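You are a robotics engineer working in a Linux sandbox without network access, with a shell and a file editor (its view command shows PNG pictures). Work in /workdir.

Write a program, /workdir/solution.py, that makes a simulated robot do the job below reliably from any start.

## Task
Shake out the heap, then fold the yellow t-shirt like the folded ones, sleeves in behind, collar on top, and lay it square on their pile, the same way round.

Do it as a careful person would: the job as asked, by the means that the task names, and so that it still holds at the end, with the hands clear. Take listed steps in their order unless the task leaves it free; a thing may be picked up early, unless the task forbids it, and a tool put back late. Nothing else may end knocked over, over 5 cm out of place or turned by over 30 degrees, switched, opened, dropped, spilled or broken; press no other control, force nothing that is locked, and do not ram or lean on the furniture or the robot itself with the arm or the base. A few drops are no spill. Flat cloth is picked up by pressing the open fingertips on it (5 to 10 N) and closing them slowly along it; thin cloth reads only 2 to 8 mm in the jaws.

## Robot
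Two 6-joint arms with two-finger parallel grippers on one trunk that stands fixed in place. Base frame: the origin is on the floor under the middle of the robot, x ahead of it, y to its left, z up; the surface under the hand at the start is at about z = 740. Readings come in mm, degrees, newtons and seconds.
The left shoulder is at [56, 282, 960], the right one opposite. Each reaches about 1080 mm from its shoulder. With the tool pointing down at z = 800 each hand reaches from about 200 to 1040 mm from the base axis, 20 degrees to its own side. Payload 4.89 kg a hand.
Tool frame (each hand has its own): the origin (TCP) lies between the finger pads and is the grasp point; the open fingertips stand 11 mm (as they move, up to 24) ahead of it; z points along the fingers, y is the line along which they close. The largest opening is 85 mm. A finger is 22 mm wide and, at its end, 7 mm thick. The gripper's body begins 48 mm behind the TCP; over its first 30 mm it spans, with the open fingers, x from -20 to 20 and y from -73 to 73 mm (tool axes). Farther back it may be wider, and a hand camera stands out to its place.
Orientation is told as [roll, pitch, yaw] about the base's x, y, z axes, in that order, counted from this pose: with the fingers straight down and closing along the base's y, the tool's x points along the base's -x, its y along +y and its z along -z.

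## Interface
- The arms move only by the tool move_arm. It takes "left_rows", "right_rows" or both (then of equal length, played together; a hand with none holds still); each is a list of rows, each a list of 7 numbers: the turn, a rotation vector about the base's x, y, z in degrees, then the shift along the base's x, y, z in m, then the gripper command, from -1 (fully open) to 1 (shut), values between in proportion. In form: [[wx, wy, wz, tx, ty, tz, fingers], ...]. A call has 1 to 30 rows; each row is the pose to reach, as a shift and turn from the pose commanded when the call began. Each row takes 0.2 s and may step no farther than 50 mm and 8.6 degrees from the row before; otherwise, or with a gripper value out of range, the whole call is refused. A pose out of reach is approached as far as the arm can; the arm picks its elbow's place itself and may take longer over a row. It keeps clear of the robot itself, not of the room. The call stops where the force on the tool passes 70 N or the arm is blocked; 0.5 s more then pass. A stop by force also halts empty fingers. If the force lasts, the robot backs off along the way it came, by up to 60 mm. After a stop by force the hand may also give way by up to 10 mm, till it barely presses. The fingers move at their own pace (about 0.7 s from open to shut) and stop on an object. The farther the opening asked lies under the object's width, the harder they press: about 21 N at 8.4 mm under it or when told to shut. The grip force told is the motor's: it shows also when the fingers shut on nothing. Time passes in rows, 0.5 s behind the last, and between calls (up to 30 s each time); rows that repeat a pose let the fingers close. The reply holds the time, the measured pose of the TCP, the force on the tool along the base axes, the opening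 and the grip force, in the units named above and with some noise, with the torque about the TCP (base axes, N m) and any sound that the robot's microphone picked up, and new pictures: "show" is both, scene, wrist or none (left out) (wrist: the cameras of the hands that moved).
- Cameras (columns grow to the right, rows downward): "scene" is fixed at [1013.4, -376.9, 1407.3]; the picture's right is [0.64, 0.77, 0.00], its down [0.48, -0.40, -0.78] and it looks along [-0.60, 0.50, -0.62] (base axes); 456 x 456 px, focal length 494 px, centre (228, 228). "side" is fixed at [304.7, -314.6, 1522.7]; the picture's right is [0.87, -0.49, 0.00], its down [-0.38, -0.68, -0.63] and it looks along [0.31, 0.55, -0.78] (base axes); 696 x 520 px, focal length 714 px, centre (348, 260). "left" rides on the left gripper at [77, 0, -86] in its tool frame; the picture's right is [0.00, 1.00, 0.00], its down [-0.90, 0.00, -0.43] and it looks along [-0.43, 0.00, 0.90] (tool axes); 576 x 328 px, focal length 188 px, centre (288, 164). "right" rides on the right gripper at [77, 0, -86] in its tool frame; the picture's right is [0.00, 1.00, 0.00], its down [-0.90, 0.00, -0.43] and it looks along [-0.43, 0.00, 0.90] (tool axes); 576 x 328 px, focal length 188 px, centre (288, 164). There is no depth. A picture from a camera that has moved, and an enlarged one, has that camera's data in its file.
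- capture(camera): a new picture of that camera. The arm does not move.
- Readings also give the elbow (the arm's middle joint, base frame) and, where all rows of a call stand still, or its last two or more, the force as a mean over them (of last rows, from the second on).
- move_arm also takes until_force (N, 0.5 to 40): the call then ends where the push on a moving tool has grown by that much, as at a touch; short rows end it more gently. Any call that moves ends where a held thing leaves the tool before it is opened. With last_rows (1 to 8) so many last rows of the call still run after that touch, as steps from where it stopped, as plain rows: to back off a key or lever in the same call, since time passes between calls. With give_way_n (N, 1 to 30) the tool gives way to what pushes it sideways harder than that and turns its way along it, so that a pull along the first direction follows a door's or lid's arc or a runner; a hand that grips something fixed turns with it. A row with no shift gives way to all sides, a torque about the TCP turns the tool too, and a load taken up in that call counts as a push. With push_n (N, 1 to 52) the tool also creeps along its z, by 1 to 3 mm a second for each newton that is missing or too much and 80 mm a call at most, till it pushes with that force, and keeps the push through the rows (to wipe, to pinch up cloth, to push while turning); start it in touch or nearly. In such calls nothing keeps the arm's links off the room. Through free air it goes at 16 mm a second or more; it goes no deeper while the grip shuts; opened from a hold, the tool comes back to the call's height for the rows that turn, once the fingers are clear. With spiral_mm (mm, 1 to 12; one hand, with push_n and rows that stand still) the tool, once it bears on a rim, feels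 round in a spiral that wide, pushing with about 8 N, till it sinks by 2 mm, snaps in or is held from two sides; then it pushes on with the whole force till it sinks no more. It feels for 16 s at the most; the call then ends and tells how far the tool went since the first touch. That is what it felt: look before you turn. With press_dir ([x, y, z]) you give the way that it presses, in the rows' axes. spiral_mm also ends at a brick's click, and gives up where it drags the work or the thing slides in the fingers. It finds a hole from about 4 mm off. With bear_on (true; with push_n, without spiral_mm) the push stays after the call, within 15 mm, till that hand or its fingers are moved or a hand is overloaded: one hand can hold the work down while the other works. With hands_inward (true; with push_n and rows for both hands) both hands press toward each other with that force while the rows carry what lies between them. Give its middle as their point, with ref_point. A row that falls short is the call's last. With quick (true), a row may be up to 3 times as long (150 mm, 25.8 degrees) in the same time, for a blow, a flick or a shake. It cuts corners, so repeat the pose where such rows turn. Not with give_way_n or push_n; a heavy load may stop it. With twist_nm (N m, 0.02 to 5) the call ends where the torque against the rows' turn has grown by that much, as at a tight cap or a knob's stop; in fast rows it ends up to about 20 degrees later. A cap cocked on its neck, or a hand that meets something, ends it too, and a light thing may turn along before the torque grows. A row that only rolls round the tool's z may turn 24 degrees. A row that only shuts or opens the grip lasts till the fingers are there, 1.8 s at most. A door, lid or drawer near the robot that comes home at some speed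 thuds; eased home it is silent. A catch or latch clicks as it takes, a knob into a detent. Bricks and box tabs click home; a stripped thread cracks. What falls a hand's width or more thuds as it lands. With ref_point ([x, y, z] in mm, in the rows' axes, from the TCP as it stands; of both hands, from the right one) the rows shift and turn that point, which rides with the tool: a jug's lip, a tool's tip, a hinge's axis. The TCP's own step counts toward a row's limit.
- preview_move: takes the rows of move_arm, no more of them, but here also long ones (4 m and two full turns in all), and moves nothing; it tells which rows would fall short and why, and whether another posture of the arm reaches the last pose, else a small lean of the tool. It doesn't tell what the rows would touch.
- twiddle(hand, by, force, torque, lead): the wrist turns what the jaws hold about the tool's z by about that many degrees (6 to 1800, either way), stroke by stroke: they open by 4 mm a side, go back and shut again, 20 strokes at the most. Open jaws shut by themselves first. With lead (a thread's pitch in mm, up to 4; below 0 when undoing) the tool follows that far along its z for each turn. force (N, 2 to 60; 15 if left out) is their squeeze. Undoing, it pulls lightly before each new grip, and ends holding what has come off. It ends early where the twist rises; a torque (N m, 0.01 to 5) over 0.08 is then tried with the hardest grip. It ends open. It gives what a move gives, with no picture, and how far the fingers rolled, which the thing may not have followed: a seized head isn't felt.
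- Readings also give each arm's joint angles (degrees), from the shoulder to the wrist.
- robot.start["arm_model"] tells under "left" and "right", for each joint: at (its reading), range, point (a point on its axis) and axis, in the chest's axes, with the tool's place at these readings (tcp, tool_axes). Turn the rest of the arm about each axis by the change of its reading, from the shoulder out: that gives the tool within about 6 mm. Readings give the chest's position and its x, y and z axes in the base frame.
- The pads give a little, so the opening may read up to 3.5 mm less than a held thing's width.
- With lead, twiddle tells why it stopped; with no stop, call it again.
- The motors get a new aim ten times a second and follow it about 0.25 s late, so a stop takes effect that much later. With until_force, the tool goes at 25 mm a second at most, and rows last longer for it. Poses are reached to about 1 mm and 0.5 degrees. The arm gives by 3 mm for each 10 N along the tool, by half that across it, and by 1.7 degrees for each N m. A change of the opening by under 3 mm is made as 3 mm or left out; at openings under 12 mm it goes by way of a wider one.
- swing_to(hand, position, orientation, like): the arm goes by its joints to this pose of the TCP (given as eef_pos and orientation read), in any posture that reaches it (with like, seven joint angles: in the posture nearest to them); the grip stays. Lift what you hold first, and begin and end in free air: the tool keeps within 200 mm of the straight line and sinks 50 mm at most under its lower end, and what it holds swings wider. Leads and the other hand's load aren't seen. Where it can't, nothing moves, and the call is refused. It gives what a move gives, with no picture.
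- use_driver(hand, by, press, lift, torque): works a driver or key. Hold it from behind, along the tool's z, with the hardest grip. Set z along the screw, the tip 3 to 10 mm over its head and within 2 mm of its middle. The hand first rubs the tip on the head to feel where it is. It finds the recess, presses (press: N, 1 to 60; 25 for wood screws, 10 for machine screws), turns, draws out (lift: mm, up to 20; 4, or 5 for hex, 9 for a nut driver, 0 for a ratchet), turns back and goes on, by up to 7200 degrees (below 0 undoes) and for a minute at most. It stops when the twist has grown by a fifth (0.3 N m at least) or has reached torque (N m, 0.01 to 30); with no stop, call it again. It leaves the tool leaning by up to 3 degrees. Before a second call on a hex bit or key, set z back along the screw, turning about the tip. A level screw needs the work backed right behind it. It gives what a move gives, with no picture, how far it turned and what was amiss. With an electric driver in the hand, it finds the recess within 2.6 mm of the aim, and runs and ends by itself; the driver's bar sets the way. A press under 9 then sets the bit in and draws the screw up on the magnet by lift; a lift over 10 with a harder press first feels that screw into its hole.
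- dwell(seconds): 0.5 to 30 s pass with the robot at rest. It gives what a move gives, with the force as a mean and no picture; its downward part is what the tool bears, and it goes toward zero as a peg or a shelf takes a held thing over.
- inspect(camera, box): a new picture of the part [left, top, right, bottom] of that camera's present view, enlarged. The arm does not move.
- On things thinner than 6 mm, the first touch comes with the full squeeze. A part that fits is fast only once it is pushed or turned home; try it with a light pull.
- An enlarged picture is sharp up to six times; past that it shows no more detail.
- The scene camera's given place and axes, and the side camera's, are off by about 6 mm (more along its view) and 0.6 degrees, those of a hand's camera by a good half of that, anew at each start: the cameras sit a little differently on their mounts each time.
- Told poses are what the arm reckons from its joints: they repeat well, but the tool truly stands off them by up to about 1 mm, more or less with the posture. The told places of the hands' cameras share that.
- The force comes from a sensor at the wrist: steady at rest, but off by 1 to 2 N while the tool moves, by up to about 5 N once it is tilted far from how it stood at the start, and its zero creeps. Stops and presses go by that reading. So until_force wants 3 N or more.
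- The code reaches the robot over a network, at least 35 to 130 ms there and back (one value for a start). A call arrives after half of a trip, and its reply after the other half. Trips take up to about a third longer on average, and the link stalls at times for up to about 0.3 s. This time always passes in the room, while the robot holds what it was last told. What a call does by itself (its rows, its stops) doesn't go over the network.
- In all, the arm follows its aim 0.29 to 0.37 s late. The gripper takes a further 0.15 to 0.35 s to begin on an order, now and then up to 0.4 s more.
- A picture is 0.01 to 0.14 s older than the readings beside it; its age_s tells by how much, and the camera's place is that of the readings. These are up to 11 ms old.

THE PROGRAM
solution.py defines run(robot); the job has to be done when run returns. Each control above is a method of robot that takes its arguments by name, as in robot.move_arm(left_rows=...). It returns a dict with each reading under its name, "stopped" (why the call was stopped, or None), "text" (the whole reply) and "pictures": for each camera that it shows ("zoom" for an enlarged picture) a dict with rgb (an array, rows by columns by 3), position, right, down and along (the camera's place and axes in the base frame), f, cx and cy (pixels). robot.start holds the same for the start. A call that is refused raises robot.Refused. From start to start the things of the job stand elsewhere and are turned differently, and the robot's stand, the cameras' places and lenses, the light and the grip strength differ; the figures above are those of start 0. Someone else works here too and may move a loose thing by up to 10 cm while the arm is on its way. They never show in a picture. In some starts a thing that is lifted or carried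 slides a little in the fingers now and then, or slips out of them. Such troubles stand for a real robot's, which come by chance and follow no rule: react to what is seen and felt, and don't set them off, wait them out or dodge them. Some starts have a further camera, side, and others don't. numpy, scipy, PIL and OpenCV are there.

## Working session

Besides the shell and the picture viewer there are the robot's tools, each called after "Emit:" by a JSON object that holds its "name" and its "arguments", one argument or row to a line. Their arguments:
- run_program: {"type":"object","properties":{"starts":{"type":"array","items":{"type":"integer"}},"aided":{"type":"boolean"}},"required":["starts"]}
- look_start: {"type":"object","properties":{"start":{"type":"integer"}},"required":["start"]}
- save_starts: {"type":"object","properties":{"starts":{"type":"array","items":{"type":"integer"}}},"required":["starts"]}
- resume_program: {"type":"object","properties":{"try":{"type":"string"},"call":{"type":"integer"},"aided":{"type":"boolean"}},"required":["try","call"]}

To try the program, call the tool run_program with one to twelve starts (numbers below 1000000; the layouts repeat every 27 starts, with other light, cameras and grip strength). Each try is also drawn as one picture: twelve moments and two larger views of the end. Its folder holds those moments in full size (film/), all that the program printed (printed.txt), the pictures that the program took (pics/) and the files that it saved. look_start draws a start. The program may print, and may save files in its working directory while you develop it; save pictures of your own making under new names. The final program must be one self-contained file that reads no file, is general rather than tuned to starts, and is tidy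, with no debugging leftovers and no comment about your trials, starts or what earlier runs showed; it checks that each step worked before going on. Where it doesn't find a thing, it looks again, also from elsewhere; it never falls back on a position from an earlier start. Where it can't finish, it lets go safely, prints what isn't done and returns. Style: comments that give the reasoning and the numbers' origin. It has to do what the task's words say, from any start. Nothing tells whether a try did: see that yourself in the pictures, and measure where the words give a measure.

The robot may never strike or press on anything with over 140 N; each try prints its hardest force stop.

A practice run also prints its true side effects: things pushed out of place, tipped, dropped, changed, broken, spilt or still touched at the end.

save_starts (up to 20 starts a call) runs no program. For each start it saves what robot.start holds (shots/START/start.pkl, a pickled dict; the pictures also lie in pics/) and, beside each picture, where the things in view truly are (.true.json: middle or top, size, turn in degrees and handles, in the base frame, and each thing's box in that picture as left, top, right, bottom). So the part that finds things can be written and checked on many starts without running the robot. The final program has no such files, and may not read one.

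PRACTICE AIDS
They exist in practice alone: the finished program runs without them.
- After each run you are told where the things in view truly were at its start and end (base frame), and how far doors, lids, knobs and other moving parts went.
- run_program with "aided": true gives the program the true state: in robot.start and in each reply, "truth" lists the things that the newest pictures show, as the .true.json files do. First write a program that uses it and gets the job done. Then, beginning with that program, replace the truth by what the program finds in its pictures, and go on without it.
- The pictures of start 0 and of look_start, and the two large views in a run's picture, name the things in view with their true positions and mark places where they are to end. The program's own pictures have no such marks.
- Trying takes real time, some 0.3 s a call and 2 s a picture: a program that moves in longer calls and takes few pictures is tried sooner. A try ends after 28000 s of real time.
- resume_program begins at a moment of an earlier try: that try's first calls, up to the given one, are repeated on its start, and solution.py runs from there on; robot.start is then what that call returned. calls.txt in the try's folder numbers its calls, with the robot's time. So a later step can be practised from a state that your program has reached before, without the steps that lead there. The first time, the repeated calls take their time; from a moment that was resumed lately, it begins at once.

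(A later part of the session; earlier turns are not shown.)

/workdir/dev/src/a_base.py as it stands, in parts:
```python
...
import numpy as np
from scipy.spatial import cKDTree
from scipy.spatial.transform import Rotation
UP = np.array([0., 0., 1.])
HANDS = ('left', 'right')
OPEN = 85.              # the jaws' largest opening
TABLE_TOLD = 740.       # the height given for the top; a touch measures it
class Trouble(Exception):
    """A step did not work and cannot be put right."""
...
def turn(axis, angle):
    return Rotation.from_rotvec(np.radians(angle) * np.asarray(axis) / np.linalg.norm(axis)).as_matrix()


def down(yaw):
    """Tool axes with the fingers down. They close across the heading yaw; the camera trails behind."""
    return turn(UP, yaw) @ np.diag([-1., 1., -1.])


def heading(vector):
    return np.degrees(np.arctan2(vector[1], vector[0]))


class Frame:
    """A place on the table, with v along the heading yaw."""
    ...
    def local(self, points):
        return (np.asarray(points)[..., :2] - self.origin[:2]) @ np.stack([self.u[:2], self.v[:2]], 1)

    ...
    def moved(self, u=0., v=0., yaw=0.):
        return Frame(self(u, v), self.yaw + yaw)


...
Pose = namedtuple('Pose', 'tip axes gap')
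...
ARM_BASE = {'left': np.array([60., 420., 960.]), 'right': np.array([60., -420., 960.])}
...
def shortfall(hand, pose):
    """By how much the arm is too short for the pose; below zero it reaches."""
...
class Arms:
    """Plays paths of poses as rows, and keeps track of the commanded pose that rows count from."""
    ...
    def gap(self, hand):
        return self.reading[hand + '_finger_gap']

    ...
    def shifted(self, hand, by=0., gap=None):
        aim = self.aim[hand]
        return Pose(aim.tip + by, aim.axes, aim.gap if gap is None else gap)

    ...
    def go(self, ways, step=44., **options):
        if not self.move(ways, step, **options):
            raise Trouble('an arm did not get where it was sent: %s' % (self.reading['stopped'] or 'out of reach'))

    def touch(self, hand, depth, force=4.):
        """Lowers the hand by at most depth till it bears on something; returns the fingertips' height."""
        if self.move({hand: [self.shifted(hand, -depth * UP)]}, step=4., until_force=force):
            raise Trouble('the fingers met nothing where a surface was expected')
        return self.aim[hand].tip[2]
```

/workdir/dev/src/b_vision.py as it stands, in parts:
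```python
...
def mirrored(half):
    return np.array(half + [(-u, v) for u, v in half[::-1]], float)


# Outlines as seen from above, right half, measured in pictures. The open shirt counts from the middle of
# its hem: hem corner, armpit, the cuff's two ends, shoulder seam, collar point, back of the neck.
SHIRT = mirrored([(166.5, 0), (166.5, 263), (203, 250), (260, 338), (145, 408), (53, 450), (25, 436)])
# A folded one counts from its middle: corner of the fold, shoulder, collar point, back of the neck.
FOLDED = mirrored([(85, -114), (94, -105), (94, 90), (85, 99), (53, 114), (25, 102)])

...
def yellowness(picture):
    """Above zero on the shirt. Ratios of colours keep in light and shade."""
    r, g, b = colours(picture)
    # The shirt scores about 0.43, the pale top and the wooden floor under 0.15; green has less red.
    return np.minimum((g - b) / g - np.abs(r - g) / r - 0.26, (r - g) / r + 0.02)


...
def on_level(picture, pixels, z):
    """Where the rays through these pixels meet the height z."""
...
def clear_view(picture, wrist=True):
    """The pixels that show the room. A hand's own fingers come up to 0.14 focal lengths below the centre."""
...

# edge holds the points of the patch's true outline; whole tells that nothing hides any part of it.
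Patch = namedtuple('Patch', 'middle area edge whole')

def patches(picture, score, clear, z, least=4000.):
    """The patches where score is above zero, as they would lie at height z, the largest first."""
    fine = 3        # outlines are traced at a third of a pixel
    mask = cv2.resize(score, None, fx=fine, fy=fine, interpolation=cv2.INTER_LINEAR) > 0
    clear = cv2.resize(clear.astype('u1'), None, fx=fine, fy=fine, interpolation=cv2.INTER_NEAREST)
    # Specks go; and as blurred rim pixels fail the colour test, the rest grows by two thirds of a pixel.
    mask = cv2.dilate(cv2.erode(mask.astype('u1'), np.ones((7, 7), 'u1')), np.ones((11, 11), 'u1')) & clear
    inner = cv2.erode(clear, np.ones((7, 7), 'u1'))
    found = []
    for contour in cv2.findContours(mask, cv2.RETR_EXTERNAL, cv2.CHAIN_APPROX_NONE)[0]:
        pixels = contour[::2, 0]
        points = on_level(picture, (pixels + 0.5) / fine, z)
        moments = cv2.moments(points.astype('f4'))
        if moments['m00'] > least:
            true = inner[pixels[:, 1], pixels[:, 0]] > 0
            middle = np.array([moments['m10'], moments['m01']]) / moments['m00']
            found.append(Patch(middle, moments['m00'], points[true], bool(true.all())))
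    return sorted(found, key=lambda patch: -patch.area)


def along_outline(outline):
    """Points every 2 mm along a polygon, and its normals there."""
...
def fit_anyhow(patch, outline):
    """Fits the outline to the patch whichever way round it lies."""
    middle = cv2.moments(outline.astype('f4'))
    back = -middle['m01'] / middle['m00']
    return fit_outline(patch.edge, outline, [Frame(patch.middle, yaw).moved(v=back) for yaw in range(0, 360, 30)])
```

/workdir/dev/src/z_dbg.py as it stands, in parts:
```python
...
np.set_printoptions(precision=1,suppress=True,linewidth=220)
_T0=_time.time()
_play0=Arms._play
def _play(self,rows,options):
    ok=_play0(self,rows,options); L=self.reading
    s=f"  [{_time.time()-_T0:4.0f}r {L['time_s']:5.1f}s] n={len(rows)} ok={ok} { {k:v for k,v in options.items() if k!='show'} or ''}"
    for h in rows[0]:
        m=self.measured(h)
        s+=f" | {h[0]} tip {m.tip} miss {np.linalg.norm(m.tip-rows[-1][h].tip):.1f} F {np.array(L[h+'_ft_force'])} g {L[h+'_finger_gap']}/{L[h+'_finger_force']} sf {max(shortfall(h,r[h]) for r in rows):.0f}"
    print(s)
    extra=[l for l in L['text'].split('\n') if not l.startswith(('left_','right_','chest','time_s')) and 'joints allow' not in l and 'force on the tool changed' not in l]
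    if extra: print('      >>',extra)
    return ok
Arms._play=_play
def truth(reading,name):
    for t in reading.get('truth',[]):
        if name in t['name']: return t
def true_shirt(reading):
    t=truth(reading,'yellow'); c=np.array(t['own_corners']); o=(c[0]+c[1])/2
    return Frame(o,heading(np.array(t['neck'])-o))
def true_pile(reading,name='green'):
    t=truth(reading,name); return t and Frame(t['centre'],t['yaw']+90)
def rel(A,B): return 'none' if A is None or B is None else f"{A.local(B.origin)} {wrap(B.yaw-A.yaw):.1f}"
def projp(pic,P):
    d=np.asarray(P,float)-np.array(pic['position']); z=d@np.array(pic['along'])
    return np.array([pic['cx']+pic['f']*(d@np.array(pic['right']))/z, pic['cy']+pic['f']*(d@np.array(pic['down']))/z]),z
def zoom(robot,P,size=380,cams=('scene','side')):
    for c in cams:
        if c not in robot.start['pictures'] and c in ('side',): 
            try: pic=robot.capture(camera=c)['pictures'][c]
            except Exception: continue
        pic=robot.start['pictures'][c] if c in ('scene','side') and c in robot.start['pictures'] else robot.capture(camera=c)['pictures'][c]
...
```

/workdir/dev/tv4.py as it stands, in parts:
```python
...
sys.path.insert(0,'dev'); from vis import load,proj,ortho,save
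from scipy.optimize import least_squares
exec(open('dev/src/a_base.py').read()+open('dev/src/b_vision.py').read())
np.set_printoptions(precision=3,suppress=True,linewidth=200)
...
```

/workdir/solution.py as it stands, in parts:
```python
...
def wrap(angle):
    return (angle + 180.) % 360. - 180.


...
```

View /workdir/dev/o.png

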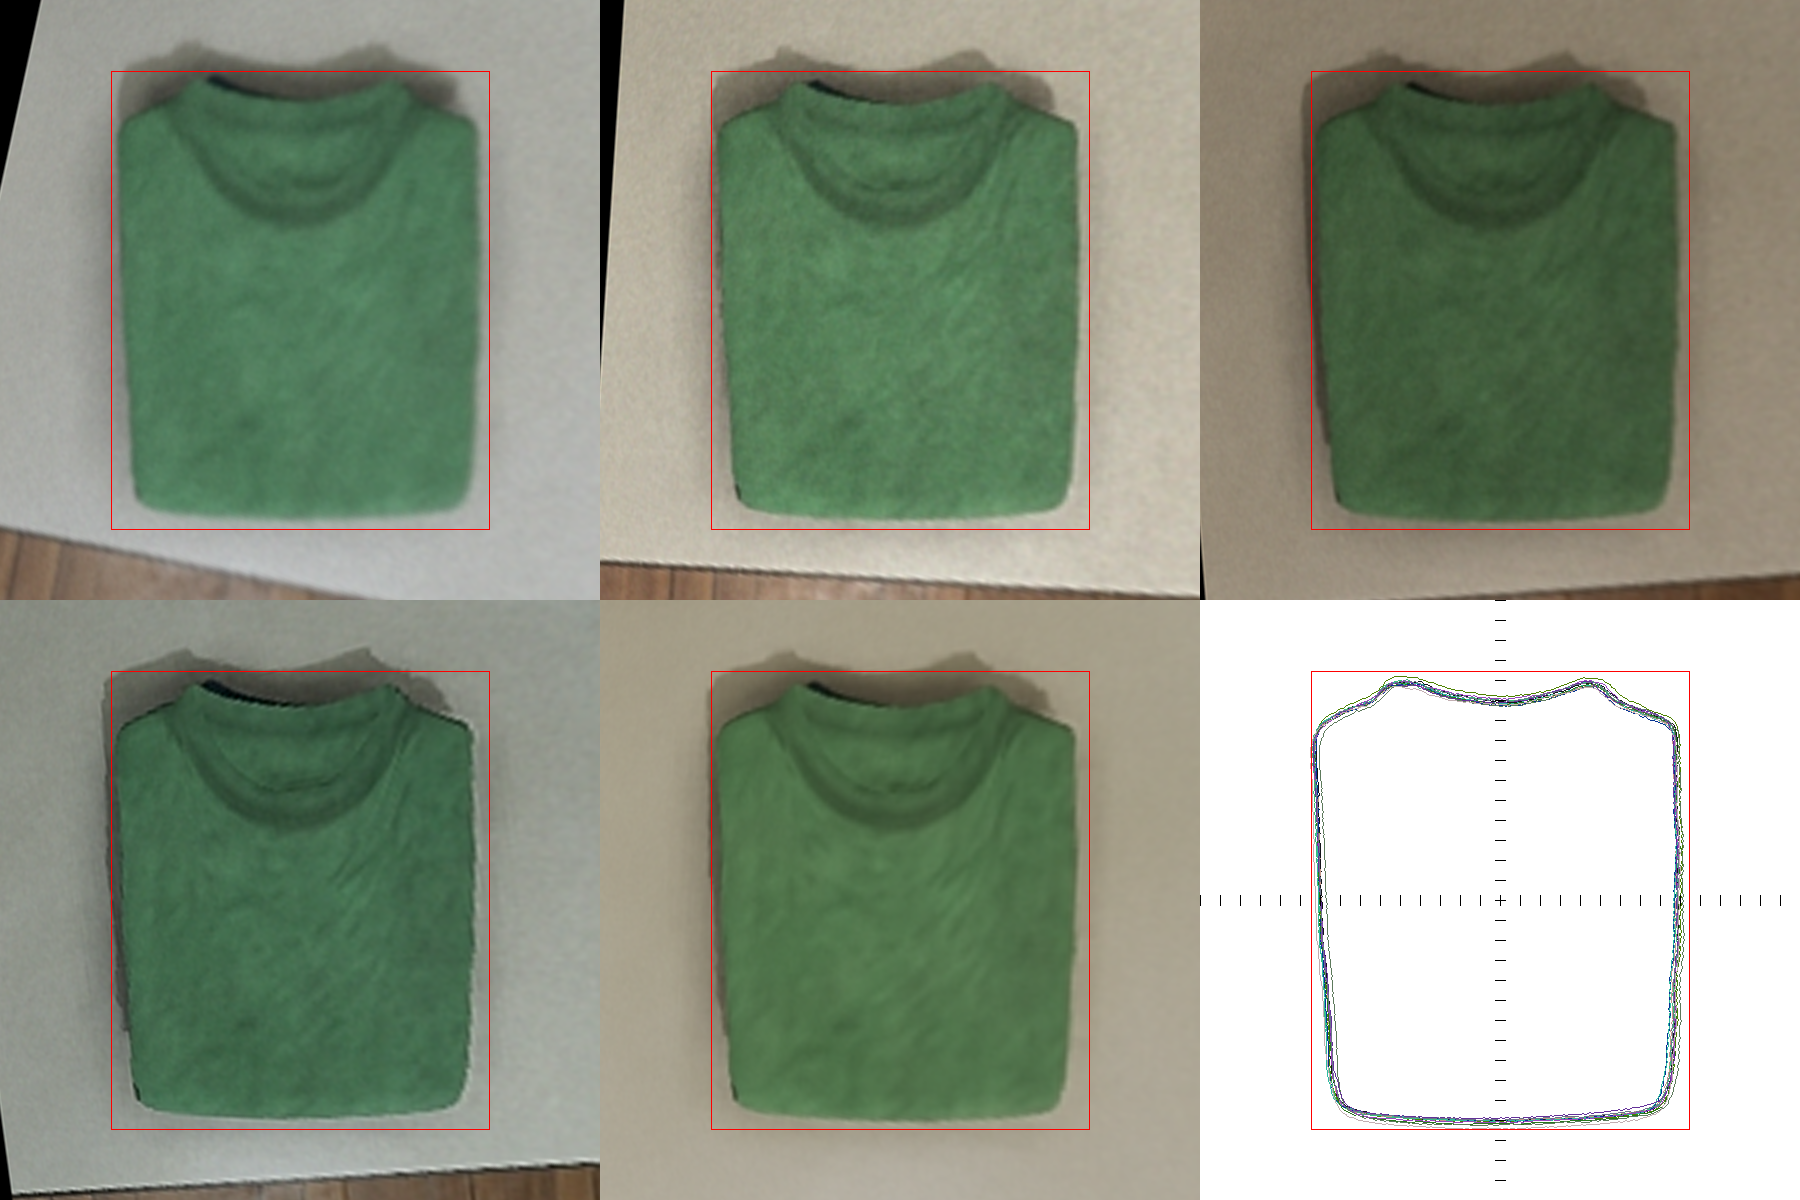

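```bash
cd /workdir/dev/src; python3 - <<'E'
s=open('b_vision.py').read()
s=s.replace("""FOLDED = mirrored([(85, -114), (94, -105), (94, 90), (85, 99), (53, 114), (25, 102)])""",
"""FOLDED = mirrored([(40, -110), (76, -105), (84, -95), (89, 0), (90, 86), (62, 98), (48, 109), (20, 101)])""")
s=s.replace("Patch = namedtuple('Patch', 'middle area edge whole')","Patch = namedtuple('Patch', 'middle area edge pixels whole')")
s=s.replace("""        pixels = contour[::2, 0]
        points = on_level(picture, (pixels + 0.5) / fine, z)
""","""        traced = contour[::2, 0]
        pixels = (traced + 0.5) / fine
        points = on_level(picture, pixels, z)
""")
s=s.replace("inner[pixels[:, 1], pixels[:, 0]]","inner[traced[:, 1], traced[:, 0]]")
s=s.replace("points[true], bool(true.all())","points[true], pixels[true], bool(true.all())")
s=s.replace("# edge holds the points of the patch's true outline;","# edge and pixels hold the patch's true outline, on the table and in the picture;")
s+='''

def remounted(picture, mount):
    """The picture's data for a camera that sits off by mount: a shift and a turn in its own axes."""
    axes = np.array([picture['right'], picture['down'], picture['along']]).T
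    right, down_, along = (axes @ Rotation.from_rotvec(mount[3:], degrees=True).as_matrix()).T
    return dict(picture, position=picture['position'] + axes @ mount[:3], right=right, down=down_, along=along)


def fit_mount(views, frame, z):
    """Finds the camera's mount with which all views, pairs of picture and pixels, show one and the same shirt.

    Returns the mount and the mean distance of the seen edges from the shirt's outline.
    """
    points, normals = along_outline(SHIRT)
    tree = cKDTree(points)
    likely = np.array([4., 4., 6., 0.4, 0.4, 0.4])      # how far off a hand's camera is said to be

    def gaps(x):
        edge = np.concatenate([on_level(remounted(picture, x[3:]), pixels[::2], z) for picture, pixels in views])
        seen = frame.moved(*x[:3]).local(edge)
        index = tree.query(seen)[1]
        return np.sum((seen - points[index]) * normals[index], 1)

    # Neighbouring edge points err together, so each counts as if it were unsure by 6 mm.
    x = least_squares(lambda x: np.r_[gaps(x) / 6., x[3:] / likely], np.zeros(9), loss='soft_l1',
                      x_scale=np.r_[1., 1., 0.2, likely], max_nfev=40).x
    return x[3:], np.abs(gaps(x)).mean()


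# The outline of a partly folded shirt, in a frame along its middle line that starts at its straight end.
# widths are those at the straight end and at the collar's; bulge is the most that sticks out of its sides.
Shape = namedtuple('Shape', 'frame length widths bulge')


def straight_side(points):
    """The line u = a + b v through the points, little swayed by a few that stick out."""
    slopes = np.c_[np.ones(len(points)), points[:, 1]]
    line = np.array([np.median(points[:, 0]), 0.])
    for scale in (20., 10., 5., 3., 3.):
        weight = 1 / (1 + ((points[:, 0] - slopes @ line) / scale) ** 2)
        line = np.linalg.lstsq(slopes * weight[:, None], points[:, 0] * weight, rcond=None)[0]
    return line


def sides(seen, low, high):
    """The leftmost and the rightmost of the edge points seen, in slices of 8 mm from v = low to high."""
    slices = [seen[np.abs(seen[:, 1] - v) < 4] for v in np.arange(low, high, 8.)]
    slices = [part for part in slices if len(part)]
    if len(slices) < 4:
        raise Trouble('the shirt has lost its shape')
    return (np.array([part[part[:, 0].argmin()] for part in slices]),
            np.array([part[part[:, 0].argmax()] for part in slices]))


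def measure_shape(patch, yaw):
    """Measures a shirt with its sides folded in, whose collar points roughly along yaw."""
    frame = Frame(patch.middle, yaw)
    for _ in range(4):
        seen = frame.local(patch.edge)
        # The corners are rounded and the shoulders slope, so the sides are taken between them.
        left, right = sides(seen, seen[:, 1].min() + 20, seen[:, 1].max() - 35)
        offset, slope = (straight_side(left) + straight_side(right)) / 2
        frame = frame.moved(u=offset, yaw=-np.degrees(np.arctan(slope)))
    seen = frame.local(patch.edge)
    end = seen[(np.abs(seen[:, 0]) < 65) & (seen[:, 1] < 0), 1]
    frame = frame.moved(v=np.median(end) if len(end) else seen[:, 1].min())
    seen = frame.local(patch.edge)
    length = seen[:, 1].max()
    left, right = sides(seen, 20, length - 35)
    half = (straight_side(right) - straight_side(left)) / 2
    bulge = np.max(np.abs(seen[:, 0]) - half[0] - half[1] * seen[:, 1])
    return Shape(frame, length, 2 * (half[0] + half[1] * np.array([20, length - 35])), bulge)
'''
open('b_vision.py','w').write(s)
s=open('a_base.py').read()
s=s.replace("from scipy.spatial import","from scipy.optimize import least_squares\nfrom scipy.spatial import")
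s=s.replace('''    def touch(self''','''    def travel(self, goals, height):
        """Moves the hands to their goals through free air, at this height or above."""
        ways = {}
        for hand, goal in goals.items():
            aim = self.aim[hand]
            level = max(height, min(aim.tip[2], goal.tip[2]))
            start, end = (np.r_[tip[:2], max(tip[2], level)] for tip in (aim.tip, goal.tip))
            # The last joint has its ends behind the hand, so a wide turn goes by way of the heading ahead.
            yaws = [heading(np.cross(axes[:, 1], UP)) for axes in (aim.axes, goal.axes)]
            halfway = Rotation.from_matrix([aim.axes, goal.axes]).mean().as_matrix()
            if abs(yaws[0] - yaws[1]) > 120:
                halfway = down(np.mean(yaws))
            ways[hand] = [Pose(start, aim.axes, aim.gap), Pose((start + end) / 2, halfway, goal.gap),
                          Pose(end, goal.axes, goal.gap), goal]
        self.go(ways)

    def touch(self''')
open('a_base.py','w').write(s)
E
cat > c_job.py <<'E'


# ---------------------------------------------------------------- the job

PARK = Pose(np.array([430., 330., 950.]), down(0), OPEN)    # the left hand, out of the right camera's way
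SURVEY = [(550., -100.), (650., -450.), (450., 200.), (400., -500.)]    # these views cover all within reach

FOLD_AT_HEM = 82.       # half the folded width; the hem's half is narrower so that it hides under the other
FOLD_AT_COLLAR = 93.
HEM_SHORT = 24.         # the hem stops this far short of the collar points, behind the shoulders
GRIP_APART = 66.        # the folded shirt is held this far to either side of its middle
GRIP_DEPTH = 28.


class Job:
    def __init__(self, robot):
        self.robot = robot
        self.arms = Arms(robot)
        self.mount = np.zeros(6)
        self.table = TABLE_TOLD
        self.pile_top = TABLE_TOLD + 42.    # two shirts, until a touch tells

    # ------------------------------------------------------------ looking

    def picture(self):
        return remounted(self.robot.capture(camera='right')['pictures']['right'], self.mount)

    def look(self, spot, yaw, height):
        """Pictures the spot with the right hand's camera from this far above the table."""
        # The camera trails 77 behind the TCP and 97 above the open fingertips. The view clear of the
        # fingers runs from 0.29 heights behind it to 0.65 ahead.
        tip = Frame(spot, yaw)(0, 77 - 0.17 * height, self.table + height - 97)
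        goal = Pose(tip, down(yaw), OPEN)
        while shortfall('right', goal) > 0:
            goal = goal._replace(tip=goal.tip + 10 * Frame(tip, heading(ARM_BASE['right'] - tip)).v)
        self.arms.travel({'left': PARK, 'right': goal}, self.table + 120)
        return self.picture()

    def find(self, score, z, areas, spot, yaw, height):
        """Looks for a patch of a colour and size till all of it is in view: at spot, if given, then all round."""
        def fitting(picture, wrist=True):
            return [patch for patch in patches(picture, score(picture), clear_view(picture, wrist), z)
                    if (areas[0] if patch.whole else 0) < patch.area < areas[1]
                    and np.linalg.norm(patch.middle) < 1250]

        spots = [] if spot is None else [spot]
        if spot is None:
            for name, picture in self.robot.start['pictures'].items():
                spots += [patch.middle for patch in fitting(picture, name in HANDS)[:1] if name in HANDS]
        for spot in spots + SURVEY:
            for higher in (0, 0, 80):
                picture = self.look(spot, yaw, min(height + higher, 560))
                found = fitting(picture)
                if not found:
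                    break
                patch = min(found, key=lambda patch: np.linalg.norm(patch.middle - spot[:2]) / patch.area)
                if patch.whole:
                    return picture, patch
                spot = patch.middle
        return None, None

    def see_shirt(self, spot, yaw, height, thick=2.):
        picture, patch = self.find(yellowness, self.table + thick, (15e3, 25e4), spot, yaw, height)
        if patch is None:
            raise Trouble('the yellow t-shirt is nowhere to be seen')
        return picture, patch

    def see_pile(self, spot, yaw):
        picture, patch = self.find(coolness, self.pile_top - 7, (25e3, 5e4), spot, yaw, 380)
        fit = patch and fit_anyhow(patch, FOLDED)
        if not fit or fit.share < 0.8:
            raise Trouble('the pile of folded shirts is nowhere to be seen')
        note('pile', fit)
        return fit.frame

    def see_open_shirt(self, guess=None):
        spot, yaw = (None, 0.) if guess is None else (guess(0, 225), guess.yaw)
        picture, patch = self.see_shirt(spot, yaw, 540)
        fit = fit_anyhow(patch, SHIRT)
        note('shirt', fit)
        return fit

    def calibrate(self, shirt):
        """The open shirt, seen from three sides and two heights, shows how the camera sits on its mount."""
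        views = []
        for yaw, height in ((0, 540), (90, 400), (-90, 400)):
            picture = self.look(shirt(0, 225), shirt.yaw + yaw, height)
            found = patches(picture, yellowness(picture), clear_view(picture), self.table + 2)
            views += [(picture, patch.pixels) for patch in found[:1]]
        mount, error = fit_mount(views, shirt, self.table + 2)
        note('mount', mount, error)
        if len(views) == 3 and error < 2.5:
            self.mount = mount

    # ------------------------------------------------------------ handling cloth

    def pinch(self, grips, gap=40.):
        """Takes up the cloth's edge. grips gives each hand the pose at which its shut fingers are to end and
        the way from there to the edge: one finger stays on the cloth while the other sweeps the edge to it.
        """
        def poses(gaps, lift=0.):
            return {hand: [Pose(pose.tip + outward * now / 2 + lift * UP, pose.axes, now) for now in gaps]
                    for hand, (pose, outward) in grips.items()}

        self.arms.travel({hand: way[0] for hand, way in poses([gap], 50).items()}, self.table + 70)
        self.arms.go(poses([gap], 6), step=20)
        self.arms.go(poses([gap] * 3 + list(np.linspace(gap, 0, 8)[1:]) + [0, 0], 6), push_n=6, press_dir=[0, 0, -1])
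        return all(self.arms.gap(hand) > 1.8 for hand in grips)

    def fold_side(self, shirt, side, drag=0.):
        """Folds the side and sleeve over the back; side is -1 for the left and 1 for the right."""
        axes = down(shirt.yaw)
        spots = {'right': (138., 25.), 'left': (218., 328.)}
        ends = {'right': 2 * FOLD_AT_HEM - 138 + 8, 'left': 2 * FOLD_AT_COLLAR - 218 + 22}
        if not self.pinch({hand: (Pose(shirt(side * u, v, self.table), axes, 0), side * shirt.u)
                           for hand, (u, v) in spots.items()}):
            raise Trouble('the fingers did not get hold of the cloth')
        if drag:
            self.arms.go({hand: [Pose(shirt(side * (u + far), v, self.table + 8), axes, 0) for far in (0, drag)]
                          for hand, (u, v) in spots.items()}, step=25)
            shirt = shirt.moved(u=side * drag)
        ways = {}
        for hand, (u, v) in spots.items():
            middle, half = (u + ends[hand]) / 2, (u - ends[hand]) / 2
            ways[hand] = [Pose(shirt(side * (middle + half * np.cos(np.pi * part)), v,
                                     self.table + 3 + 0.75 * half * np.sin(np.pi * part) + 12 * part),
                               turn(shirt.v, -side * 40 * part) @ axes, 0) for part in np.linspace(0, 1, 15)[1:]]
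        self.arms.go(ways)
        self.release({hand: -35 * side * shirt.u * -1 * -1 + 12 * UP for hand in HANDS})
        return shirt

    def release(self, away, gap=22.):
        """Opens the fingers a little and draws them off the cloth, first by away, then upward."""
        arms = self.arms
        arms.go({hand: [arms.shifted(hand, gap=gap)] * 4
                 + [arms.shifted(hand, by, gap), arms.shifted(hand, 1.3 * by + 45 * UP, gap)]
                 for hand, by in away.items()}, step=14)

    def fold_hem(self, strip):
        frame = strip.frame
        axes = {'left': down(frame.yaw - 90), 'right': down(frame.yaw + 90)}
        across = {'left': -60., 'right': 60.}
        start = 24.
        end = strip.length - HEM_SHORT - start - 22
        if not self.pinch({hand: (Pose(frame(across[hand], start, self.table + 3), axes[hand], 0), -frame.v)
                           for hand in HANDS}):
            raise Trouble('the fingers did not get hold of the cloth')
        drag = 0.
        while max(shortfall(hand, Pose(frame(across[hand], end + 35 - drag, self.table + 25), axes[hand], 0))
                  for hand in HANDS) > 0 and drag < 120:
            drag += 5
        note('hem drag', drag)
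        if drag:
            self.arms.go({hand: [Pose(frame(across[hand], start - far, self.table + 12), axes[hand], 0)
                                 for far in (0, drag)] for hand in HANDS}, step=25)
            frame = frame.moved(v=-drag)
        middle, half = (start + end) / 2, (end - start) / 2
        self.arms.go({hand: [Pose(frame(across[hand], middle - half * np.cos(np.pi * part),
                                        self.table + 3 + 0.65 * half * np.sin(np.pi * part) + 22 * part), axes[hand], 0)
                             for part in np.linspace(0, 1, 23)[1:]] for hand in HANDS})
        self.release({hand: 30 * frame.v + 2 * UP for hand in HANDS}, 24)
        return frame

    def slide(self, start, end, yaw, by, top, force):
        """Presses the open fingers of the right hand on a thing and slides it over the table, turning it by so much."""
        arms = self.arms
        arms.travel({'right': Pose(np.r_[start[:2], top + 15], down(yaw), OPEN)}, top + 50)
        level = arms.touch('right', 45, force)
        arms.go({'right': [Pose(np.r_[(start + part * (end - start))[:2], level], down(yaw + part * by), OPEN)
                           for part in np.linspace(0, 1, 2 + int(abs(by) / 8.3))[1:]]}, step=10)
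        arms.go({'right': [arms.shifted('right', 50 * UP)]}, step=25)
        return level

    @staticmethod
    def hold(hand, frame, u, v, z, lean=42., tip=0., gap=0.):
        """The pose of a hand that holds the fold at (u, v, z); tip turns the hanging cloth towards lying."""
        axes = down(frame.yaw - 90)
        if hand == 'right':
            return Pose(frame(u, v, z), turn(frame.u, tip) @ axes, gap)
        axes = turn(frame.v, -lean) @ axes
        axes = turn(axes[:, 2], tip) @ axes
        return Pose(frame(u, v, z) - 11 * axes[:, 0], axes, gap)

    def laying(self, pile):
        way = [(140, 218, 10), (135, 190, 20), (50, 135, 30), (-40, 60, 45), (-86, 12, 58)]
        return {hand: [self.hold(hand, pile, side * GRIP_APART, v, self.pile_top + z, 56, tip) for v, z, tip in way]
                for hand, side in zip(HANDS, (-1, 1))}

    def carry(self, bundle, pile):
        frame = bundle.frame.moved(yaw=180)
        sides_ = dict(zip(HANDS, (-GRIP_APART, GRIP_APART)))
        if not self.pinch({hand: (self.hold(hand, frame, u, -GRIP_DEPTH, self.table + 12), frame.v)
                           for hand, u in sides_.items()}, 55):
            raise Trouble('the fingers did not get hold of the cloth')
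        self.arms.go({hand: [self.hold(hand, frame, u, -GRIP_DEPTH - 152 * (1 - np.cos(angle)),
                                       self.table + 6 + 250 * np.sin(angle))
                             for angle in np.linspace(0, np.pi / 2, 12)[1:]] for hand, u in sides_.items()})
        ways = self.laying(pile)
        self.arms.go({hand: way[:1] for hand, way in ways.items()}, step=30)
        peek(self, 'hang', pile(0, 140, 900))
        self.arms.go({hand: way[1:] for hand, way in ways.items()}, step=20)
        peek(self, 'laid', pile(0, 0, 800))
        self.release({hand: -45 * pile.v + 5 * UP for hand in HANDS}, 24)

    def see_shape(self, spot, yaw, height, thick, view):
        shape = measure_shape(self.see_shirt(spot, view, height, thick)[1], yaw)
        note('shape', shape)
        return shape

    def do(self):
        shirt = self.see_open_shirt().frame
        self.calibrate(shirt)
        pile = self.see_pile(None, 0.)
        shirt = self.see_open_shirt(shirt).frame
        drag = 0.
        while shortfall('left', Pose(shirt(240 - drag, 328, self.table), down(shirt.yaw), 40)) > 0:
            drag += 5
        shirt = self.fold_side(shirt, -1, drag)
        self.see_shirt(shirt(0, 225), shirt.yaw, 540)
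        peek(self, 'side1', shirt(0, 225, 750), 520)
        shirt = self.fold_side(shirt, 1)
        strip = self.see_shape(shirt(0, 225), shirt.yaw, 380, 6, shirt.yaw + 90)
        peek(self, 'strip', shirt(0, 225, 750), 300)
        frame = self.fold_hem(strip)
        bundle = self.see_shape(frame(0, 335), frame.yaw, 340, 10, frame.yaw)
        peek(self, 'bundle', frame(0, 335, 750), 300)
        middle = bundle.frame(0, 105)
        goal = middle - 50 * bundle.frame.v + 20 * bundle.frame.u
        self.slide(middle, goal, bundle.frame.yaw, -180, self.table + 15, 4)
        home = pile = self.see_pile(pile.origin, pile.yaw - 90)
        near = 0.
        towards = Frame(pile.origin, heading(ARM_BASE['left'] - pile.origin)).v
        while max(shortfall('left', pose) for pose in self.laying(Frame(pile.origin + near * towards, pile.yaw))['left']) > 0:
            near += 5
        note('near', near)
        if near:
            note('top', self.slide(pile.origin, pile.origin + (near + 10) * towards, pile.yaw - 90, 0, self.pile_top, 8))
            pile = self.see_pile(pile.origin + near * towards, pile.yaw - 90)
        bundle = self.see_shape(goal, bundle.frame.yaw - 175, 340, 10, bundle.frame.yaw - 90)
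        peek(self, 'twisted', goal + 750 * UP, 300)
        self.carry(bundle, pile)
        laid = self.see_shape(pile.origin, pile.yaw, 380, self.pile_top + 10 - self.table, pile.yaw - 90)
        peek(self, 'pile', pile(0, 0, 790), 300)
        if near > 20:
            self.slide(pile.origin, home.origin, pile.yaw - 90, 0, self.pile_top + 20, 8)
            laid = self.see_shape(home.origin, pile.yaw, 380, self.pile_top + 10 - self.table, pile.yaw - 90)
            peek(self, 'home', home(0, 0, 790), 300)


def run(robot):
    job = Job(robot)
    try:
        job.do()
    except (Trouble, robot.Refused) as trouble:
        print('Not done:', trouble)
E
python3 - <<'E'
s=open('c_job.py').read()
s=s.replace("-35 * side * shirt.u * -1 * -1 + 12 * UP","-30 * side * shirt.u + 18 * UP")
open('c_job.py','w').write(s)
s=open('z_dbg.py').read()
s=s.replace("_T0=_time.time()","""_T0=_time.time()
_LOG=open('log.txt','w',buffering=1)
_LAST={}
def log(*a): print(*a,file=_LOG)
def fmt(x):
    if isinstance(x,Frame): return f"F({x.origin[0]:.1f},{x.origin[1]:.1f},{x.yaw:.1f})"
    if isinstance(x,tuple): return '('+' '.join(f"{k}={fmt(v)}" for k,v in zip(getattr(x,'_fields',range(9)),x))+')'
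    if isinstance(x,(float,np.floating)): return f"{x:.2f}"
    return str(x)
def note(*a): log('#',*map(fmt,a))
_pic0=None
def peek(job,tag,P,size=380):
    robot=job.robot
    if tag in ('hang','laid'):
        cams=[c for c in ('scene','side') if c in robot.start['pictures']]
        if not PEEK_ALL: return
    else: cams=['right']
    for c in cams:
        r=robot.capture(camera=c) if c!='right' else _LAST['r']; pic=r['pictures'][c]
        uv,z=projp(pic,P); q=size/2*pic['f']/z; H,W=pic['rgb'].shape[:2]
        q=min(q,H/2-1); x=np.clip(uv[0],q,W-q); y=np.clip(uv[1],q,H-q)
        z=robot.inspect(camera=c,box=[int(x-q),int(y-q),int(x+q),int(y+q)])['pictures']['zoom']
        _LAST['n']=_LAST.get('n',0)+1
        cv2.imwrite(f"k{_LAST['n']:02d}_{tag}.png",z['rgb'][:,:,::-1])
    for t in r.get('truth',[]): log('   T',tag,{k:v for k,v in t.items() if k not in ('box','size','foot_top_z','tilt')})
PEEK_ALL=False
def _picture(self):
    _LAST['r']=self.robot.capture(camera='right'); return remounted(_LAST['r']['pictures']['right'],self.mount)
Job.picture=_picture
""")
s=s.replace("    print(s)\n","    log(s)\n").replace("print('      >>',extra)","log('      >>',extra)")
open('z_dbg.py','w').write(s)
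E
cd /workdir; cat dev/src/{a_base,b_vision,c_job,z_dbg}.py > solution.py; python3 -m py_compile solution.py
```

```text
(no output)
```

Emit:
{"name": "run_program", "arguments": {
  "starts": [7,18,3,25],
  "aided": true
}}

```text
start 7: the program ran to its end; ended at 40 s after 36 calls; force stops 0; side effects: none; picture: runs/015_start7/film.png
truly, at the start (base frame, mm): yellow t-shirt middle [627.0, -6.0, 742.0], its own corners (two of the hem, then the upper outer ends) [[588.0, -289.0, 742.0], [347.0, -59.0, 742.0], [524.0, 251.0, 743.0], [889.0, -98.0, 743.0]], the middle of its top edge [767.0, 140.0, 742.0], 100% lying open; folded green t-shirt middle [777.0, -338.0, 771.0], turned -44.0 degrees; folded blue t-shirt middle [791.0, -336.0, 750.0], turned -47.0 degrees
truly, at the end (base frame, mm): yellow t-shirt middle [627.0, -6.0, 742.0], its own corners (two of the hem, then the upper outer ends) [[588.0, -289.0, 742.0], [347.0, -59.0, 742.0], [524.0, 251.0, 743.0], [889.0, -98.0, 743.0]], the middle of its top edge [767.0, 140.0, 742.0], 100% lying open
Not done: the yellow t-shirt is nowhere to be seen

start 18: the program ran to its end; ended at 40 s after 36 calls; force stops 0; side effects: none; picture: runs/015_start18/film.png
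truly, at the start (base frame, mm): yellow t-shirt middle [620.0, -117.0, 742.0], its own corners (two of the hem, then the upper outer ends) [[561.0, -396.0, 742.0], [336.0, -150.0, 742.0], [535.0, 146.0, 743.0], [874.0, -227.0, 743.0]], the middle of its top edge [770.0, 19.0, 742.0], 100% lying open; folded green t-shirt middle [876.0, -505.0, 771.0], turned -35.0 degrees; folded blue t-shirt middle [886.0, -495.0, 750.0], turned -38.0 degrees
truly, at the end (base frame, mm): yellow t-shirt middle [620.0, -117.0, 742.0], its own corners (two of the hem, then the upper outer ends) [[561.0, -396.0, 742.0], [336.0, -150.0, 742.0], [535.0, 146.0, 743.0], [874.0, -227.0, 743.0]], the middle of its top edge [770.0, 19.0, 742.0], 100% lying open
Not done: the yellow t-shirt is nowhere to be seen

start 3: the program ran to its end; ended at 43 s after 36 calls; force stops 0; side effects: none; picture: runs/015_start3/film.png
truly, at the start (base frame, mm): yellow t-shirt middle [643.0, 23.0, 742.0], its own corners (two of the hem, then the upper outer ends) [[591.0, -257.0, 742.0], [361.0, -16.0, 742.0], [552.0, 285.0, 743.0], [900.0, -80.0, 743.0]], the middle of its top edge [790.0, 163.0, 742.0], 100% lying open; folded green t-shirt middle [796.0, -370.0, 771.0], turned -42.0 degrees; folded blue t-shirt middle [809.0, -365.0, 750.0], turned -44.0 degrees
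truly, at the end (base frame, mm): yellow t-shirt middle [643.0, 23.0, 742.0], its own corners (two of the hem, then the upper outer ends) [[591.0, -257.0, 742.0], [361.0, -16.0, 742.0], [552.0, 285.0, 743.0], [900.0, -80.0, 743.0]], the middle of its top edge [790.0, 163.0, 742.0], 100% lying open
Not done: the yellow t-shirt is nowhere to be seen

start 25: the program ran to its end; ended at 41 s after 36 calls; force stops 0; side effects: none; picture: runs/015_start25/film.png
truly, at the start (base frame, mm): yellow t-shirt middle [622.0, -55.0, 742.0], its own corners (two of the hem, then the upper outer ends) [[586.0, -338.0, 742.0], [342.0, -111.0, 742.0], [516.0, 201.0, 743.0], [885.0, -143.0, 743.0]], the middle of its top edge [760.0, 93.0, 742.0], 100% lying open; folded green t-shirt middle [855.0, -397.0, 771.0], turned -68.0 degrees; folded blue t-shirt middle [863.0, -398.0, 750.0], turned -70.0 degrees
truly, at the end (base frame, mm): yellow t-shirt middle [622.0, -55.0, 742.0], its own corners (two of the hem, then the upper outer ends) [[586.0, -338.0, 742.0], [342.0, -111.0, 742.0], [516.0, 201.0, 743.0], [885.0, -143.0, 743.0]], the middle of its top edge [760.0, 93.0, 742.0], 100% lying open
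Not done: the yellow t-shirt is nowhere to be seen
```

```bash
cd /workdir/dev/src; python3 - <<'E'
s=open('c_job.py').read()
a=s.index("        spots = [] if spot is None"); b=s.index("    def see_shirt")
s=s[:a]+'''        spots = [spot]
        if spot is None:
            found = [patch for hand in HANDS for patch in fitting(self.robot.start['pictures'][hand])]
            spots = [patch.middle for patch in sorted(found, key=lambda patch: np.linalg.norm(patch.middle))[:2]]
        best = None, None
        for spot in spots + SURVEY:
            for higher in range(0, 561 - height, 70):
                picture = self.look(spot, yaw, height + higher)
                found = fitting(picture)
                if not found:
                    break
                patch = min(found, key=lambda patch: np.linalg.norm(patch.middle - spot[:2]) / patch.area)
                if patch.whole:
                    return picture, patch
                spot, best = patch.middle, (picture, patch)
            if best[1] and best[1].area > areas[0]:
                break
        return best

'''+s[b:]
a=s.index("    def see_open_shirt"); b=s.index("    def calibrate")
s=s[:a]+'''    def see_open_shirt(self, guess=None):
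        for _ in range(3):
            spot, yaw = (None, 0.) if guess is None else (guess(0, 225), wrap(2 * guess.yaw) / 2)
            patch = self.see_shirt(spot, yaw, 540)[1]
            fit = fit_anyhow(patch, SHIRT)
            note('shirt', fit, patch.whole)
            guess = fit.frame
            if patch.whole:
                break
        return fit

'''+s[b:]
s=s.replace("def fitting(picture, wrist=True)","def fitting(picture)").replace("clear_view(picture, wrist)","clear_view(picture)")
open('c_job.py','w').write(s)
E
cd /workdir; cat dev/src/{a_base,b_vision,c_job,z_dbg}.py > solution.py; python3 -m py_compile solution.py
```

```text
(no output)
```

Emit:
{"name": "run_program", "arguments": {
  "starts": [7,18,3,25],
  "aided": true
}}

```text
start 7: the program ran to its end; ended at 129 s after 60 calls; force stops 0; side effects: none; picture: runs/016_start7/film.png
truly, at the start (base frame, mm): yellow t-shirt middle [627.0, -6.0, 742.0], its own corners (two of the hem, then the upper outer ends) [[588.0, -289.0, 742.0], [347.0, -59.0, 742.0], [524.0, 251.0, 743.0], [889.0, -98.0, 743.0]], the middle of its top edge [767.0, 140.0, 742.0], 100% lying open; folded green t-shirt middle [777.0, -338.0, 771.0], turned -44.0 degrees; folded blue t-shirt middle [791.0, -336.0, 750.0], turned -47.0 degrees
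truly, at the end (base frame, mm): yellow t-shirt middle [780.0, -338.0, 794.0], its own corners (two of the hem, then the upper outer ends) [[783.0, -229.0, 786.0], [890.0, -351.0, 786.0], [807.0, -284.0, 794.0], [831.0, -310.0, 787.0]], the middle of its top edge [863.0, -259.0, 762.0], 31% lying open; folded green t-shirt middle [776.0, -350.0, 771.0], turned -49.0 degrees; folded blue t-shirt middle [791.0, -349.0, 750.0], turned -51.0 degrees

start 18: the program ran to its end; ended at 131 s after 65 calls; force stops 0; side effects: kid tee is still touched; picture: runs/016_start18/film.png
truly, at the start (base frame, mm): yellow t-shirt middle [620.0, -117.0, 742.0], its own corners (two of the hem, then the upper outer ends) [[561.0, -396.0, 742.0], [336.0, -150.0, 742.0], [535.0, 146.0, 743.0], [874.0, -227.0, 743.0]], the middle of its top edge [770.0, 19.0, 742.0], 100% lying open; folded green t-shirt middle [876.0, -505.0, 771.0], turned -35.0 degrees; folded blue t-shirt middle [886.0, -495.0, 750.0], turned -38.0 degrees
truly, at the end (base frame, mm): yellow t-shirt middle [571.0, -27.0, 750.0], its own corners (two of the hem, then the upper outer ends) [[511.0, -87.0, 744.0], [529.0, -113.0, 745.0], [536.0, -28.0, 755.0], [563.0, -70.0, 761.0]], the middle of its top edge [494.0, -115.0, 742.0], 28% lying open
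Not done: the fingers did not get hold of the cloth

start 3: the program ran to its end; ended at 133 s after 60 calls; force stops 0; side effects: none; picture: runs/016_start3/film.png
truly, at the start (base frame, mm): yellow t-shirt middle [643.0, 23.0, 742.0], its own corners (two of the hem, then the upper outer ends) [[591.0, -257.0, 742.0], [361.0, -16.0, 742.0], [552.0, 285.0, 743.0], [900.0, -80.0, 743.0]], the middle of its top edge [790.0, 163.0, 742.0], 100% lying open; folded green t-shirt middle [796.0, -370.0, 771.0], turned -42.0 degrees; folded blue t-shirt middle [809.0, -365.0, 750.0], turned -44.0 degrees
truly, at the end (base frame, mm): yellow t-shirt middle [798.0, -360.0, 792.0], its own corners (two of the hem, then the upper outer ends) [[808.0, -262.0, 788.0], [889.0, -334.0, 787.0], [808.0, -303.0, 795.0], [860.0, -331.0, 791.0]], the middle of its top edge [876.0, -278.0, 763.0], 30% lying open; folded green t-shirt middle [796.0, -372.0, 771.0], turned -43.0 degrees; folded blue t-shirt middle [809.0, -368.0, 750.0], turned -45.0 degrees

start 25: the program ran to its end; ended at 129 s after 63 calls; force stops 0; side effects: kid tee is still touched; picture: runs/016_start25/film.png
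truly, at the start (base frame, mm): yellow t-shirt middle [622.0, -55.0, 742.0], its own corners (two of the hem, then the upper outer ends) [[586.0, -338.0, 742.0], [342.0, -111.0, 742.0], [516.0, 201.0, 743.0], [885.0, -143.0, 743.0]], the middle of its top edge [760.0, 93.0, 742.0], 100% lying open; folded green t-shirt middle [855.0, -397.0, 771.0], turned -68.0 degrees; folded blue t-shirt middle [863.0, -398.0, 750.0], turned -70.0 degrees
truly, at the end (base frame, mm): yellow t-shirt middle [936.0, -298.0, 903.0], its own corners (two of the hem, then the upper outer ends) [[912.0, -280.0, 815.0], [952.0, -355.0, 813.0], [925.0, -262.0, 862.0], [927.0, -319.0, 848.0]], the middle of its top edge [950.0, -288.0, 776.0], 8% lying open; folded green t-shirt middle [835.0, -374.0, 771.0], turned -68.0 degrees; folded blue t-shirt middle [844.0, -376.0, 750.0], turned -70.0 degrees
Not done: an arm did not get where it was sent: out of reach
```

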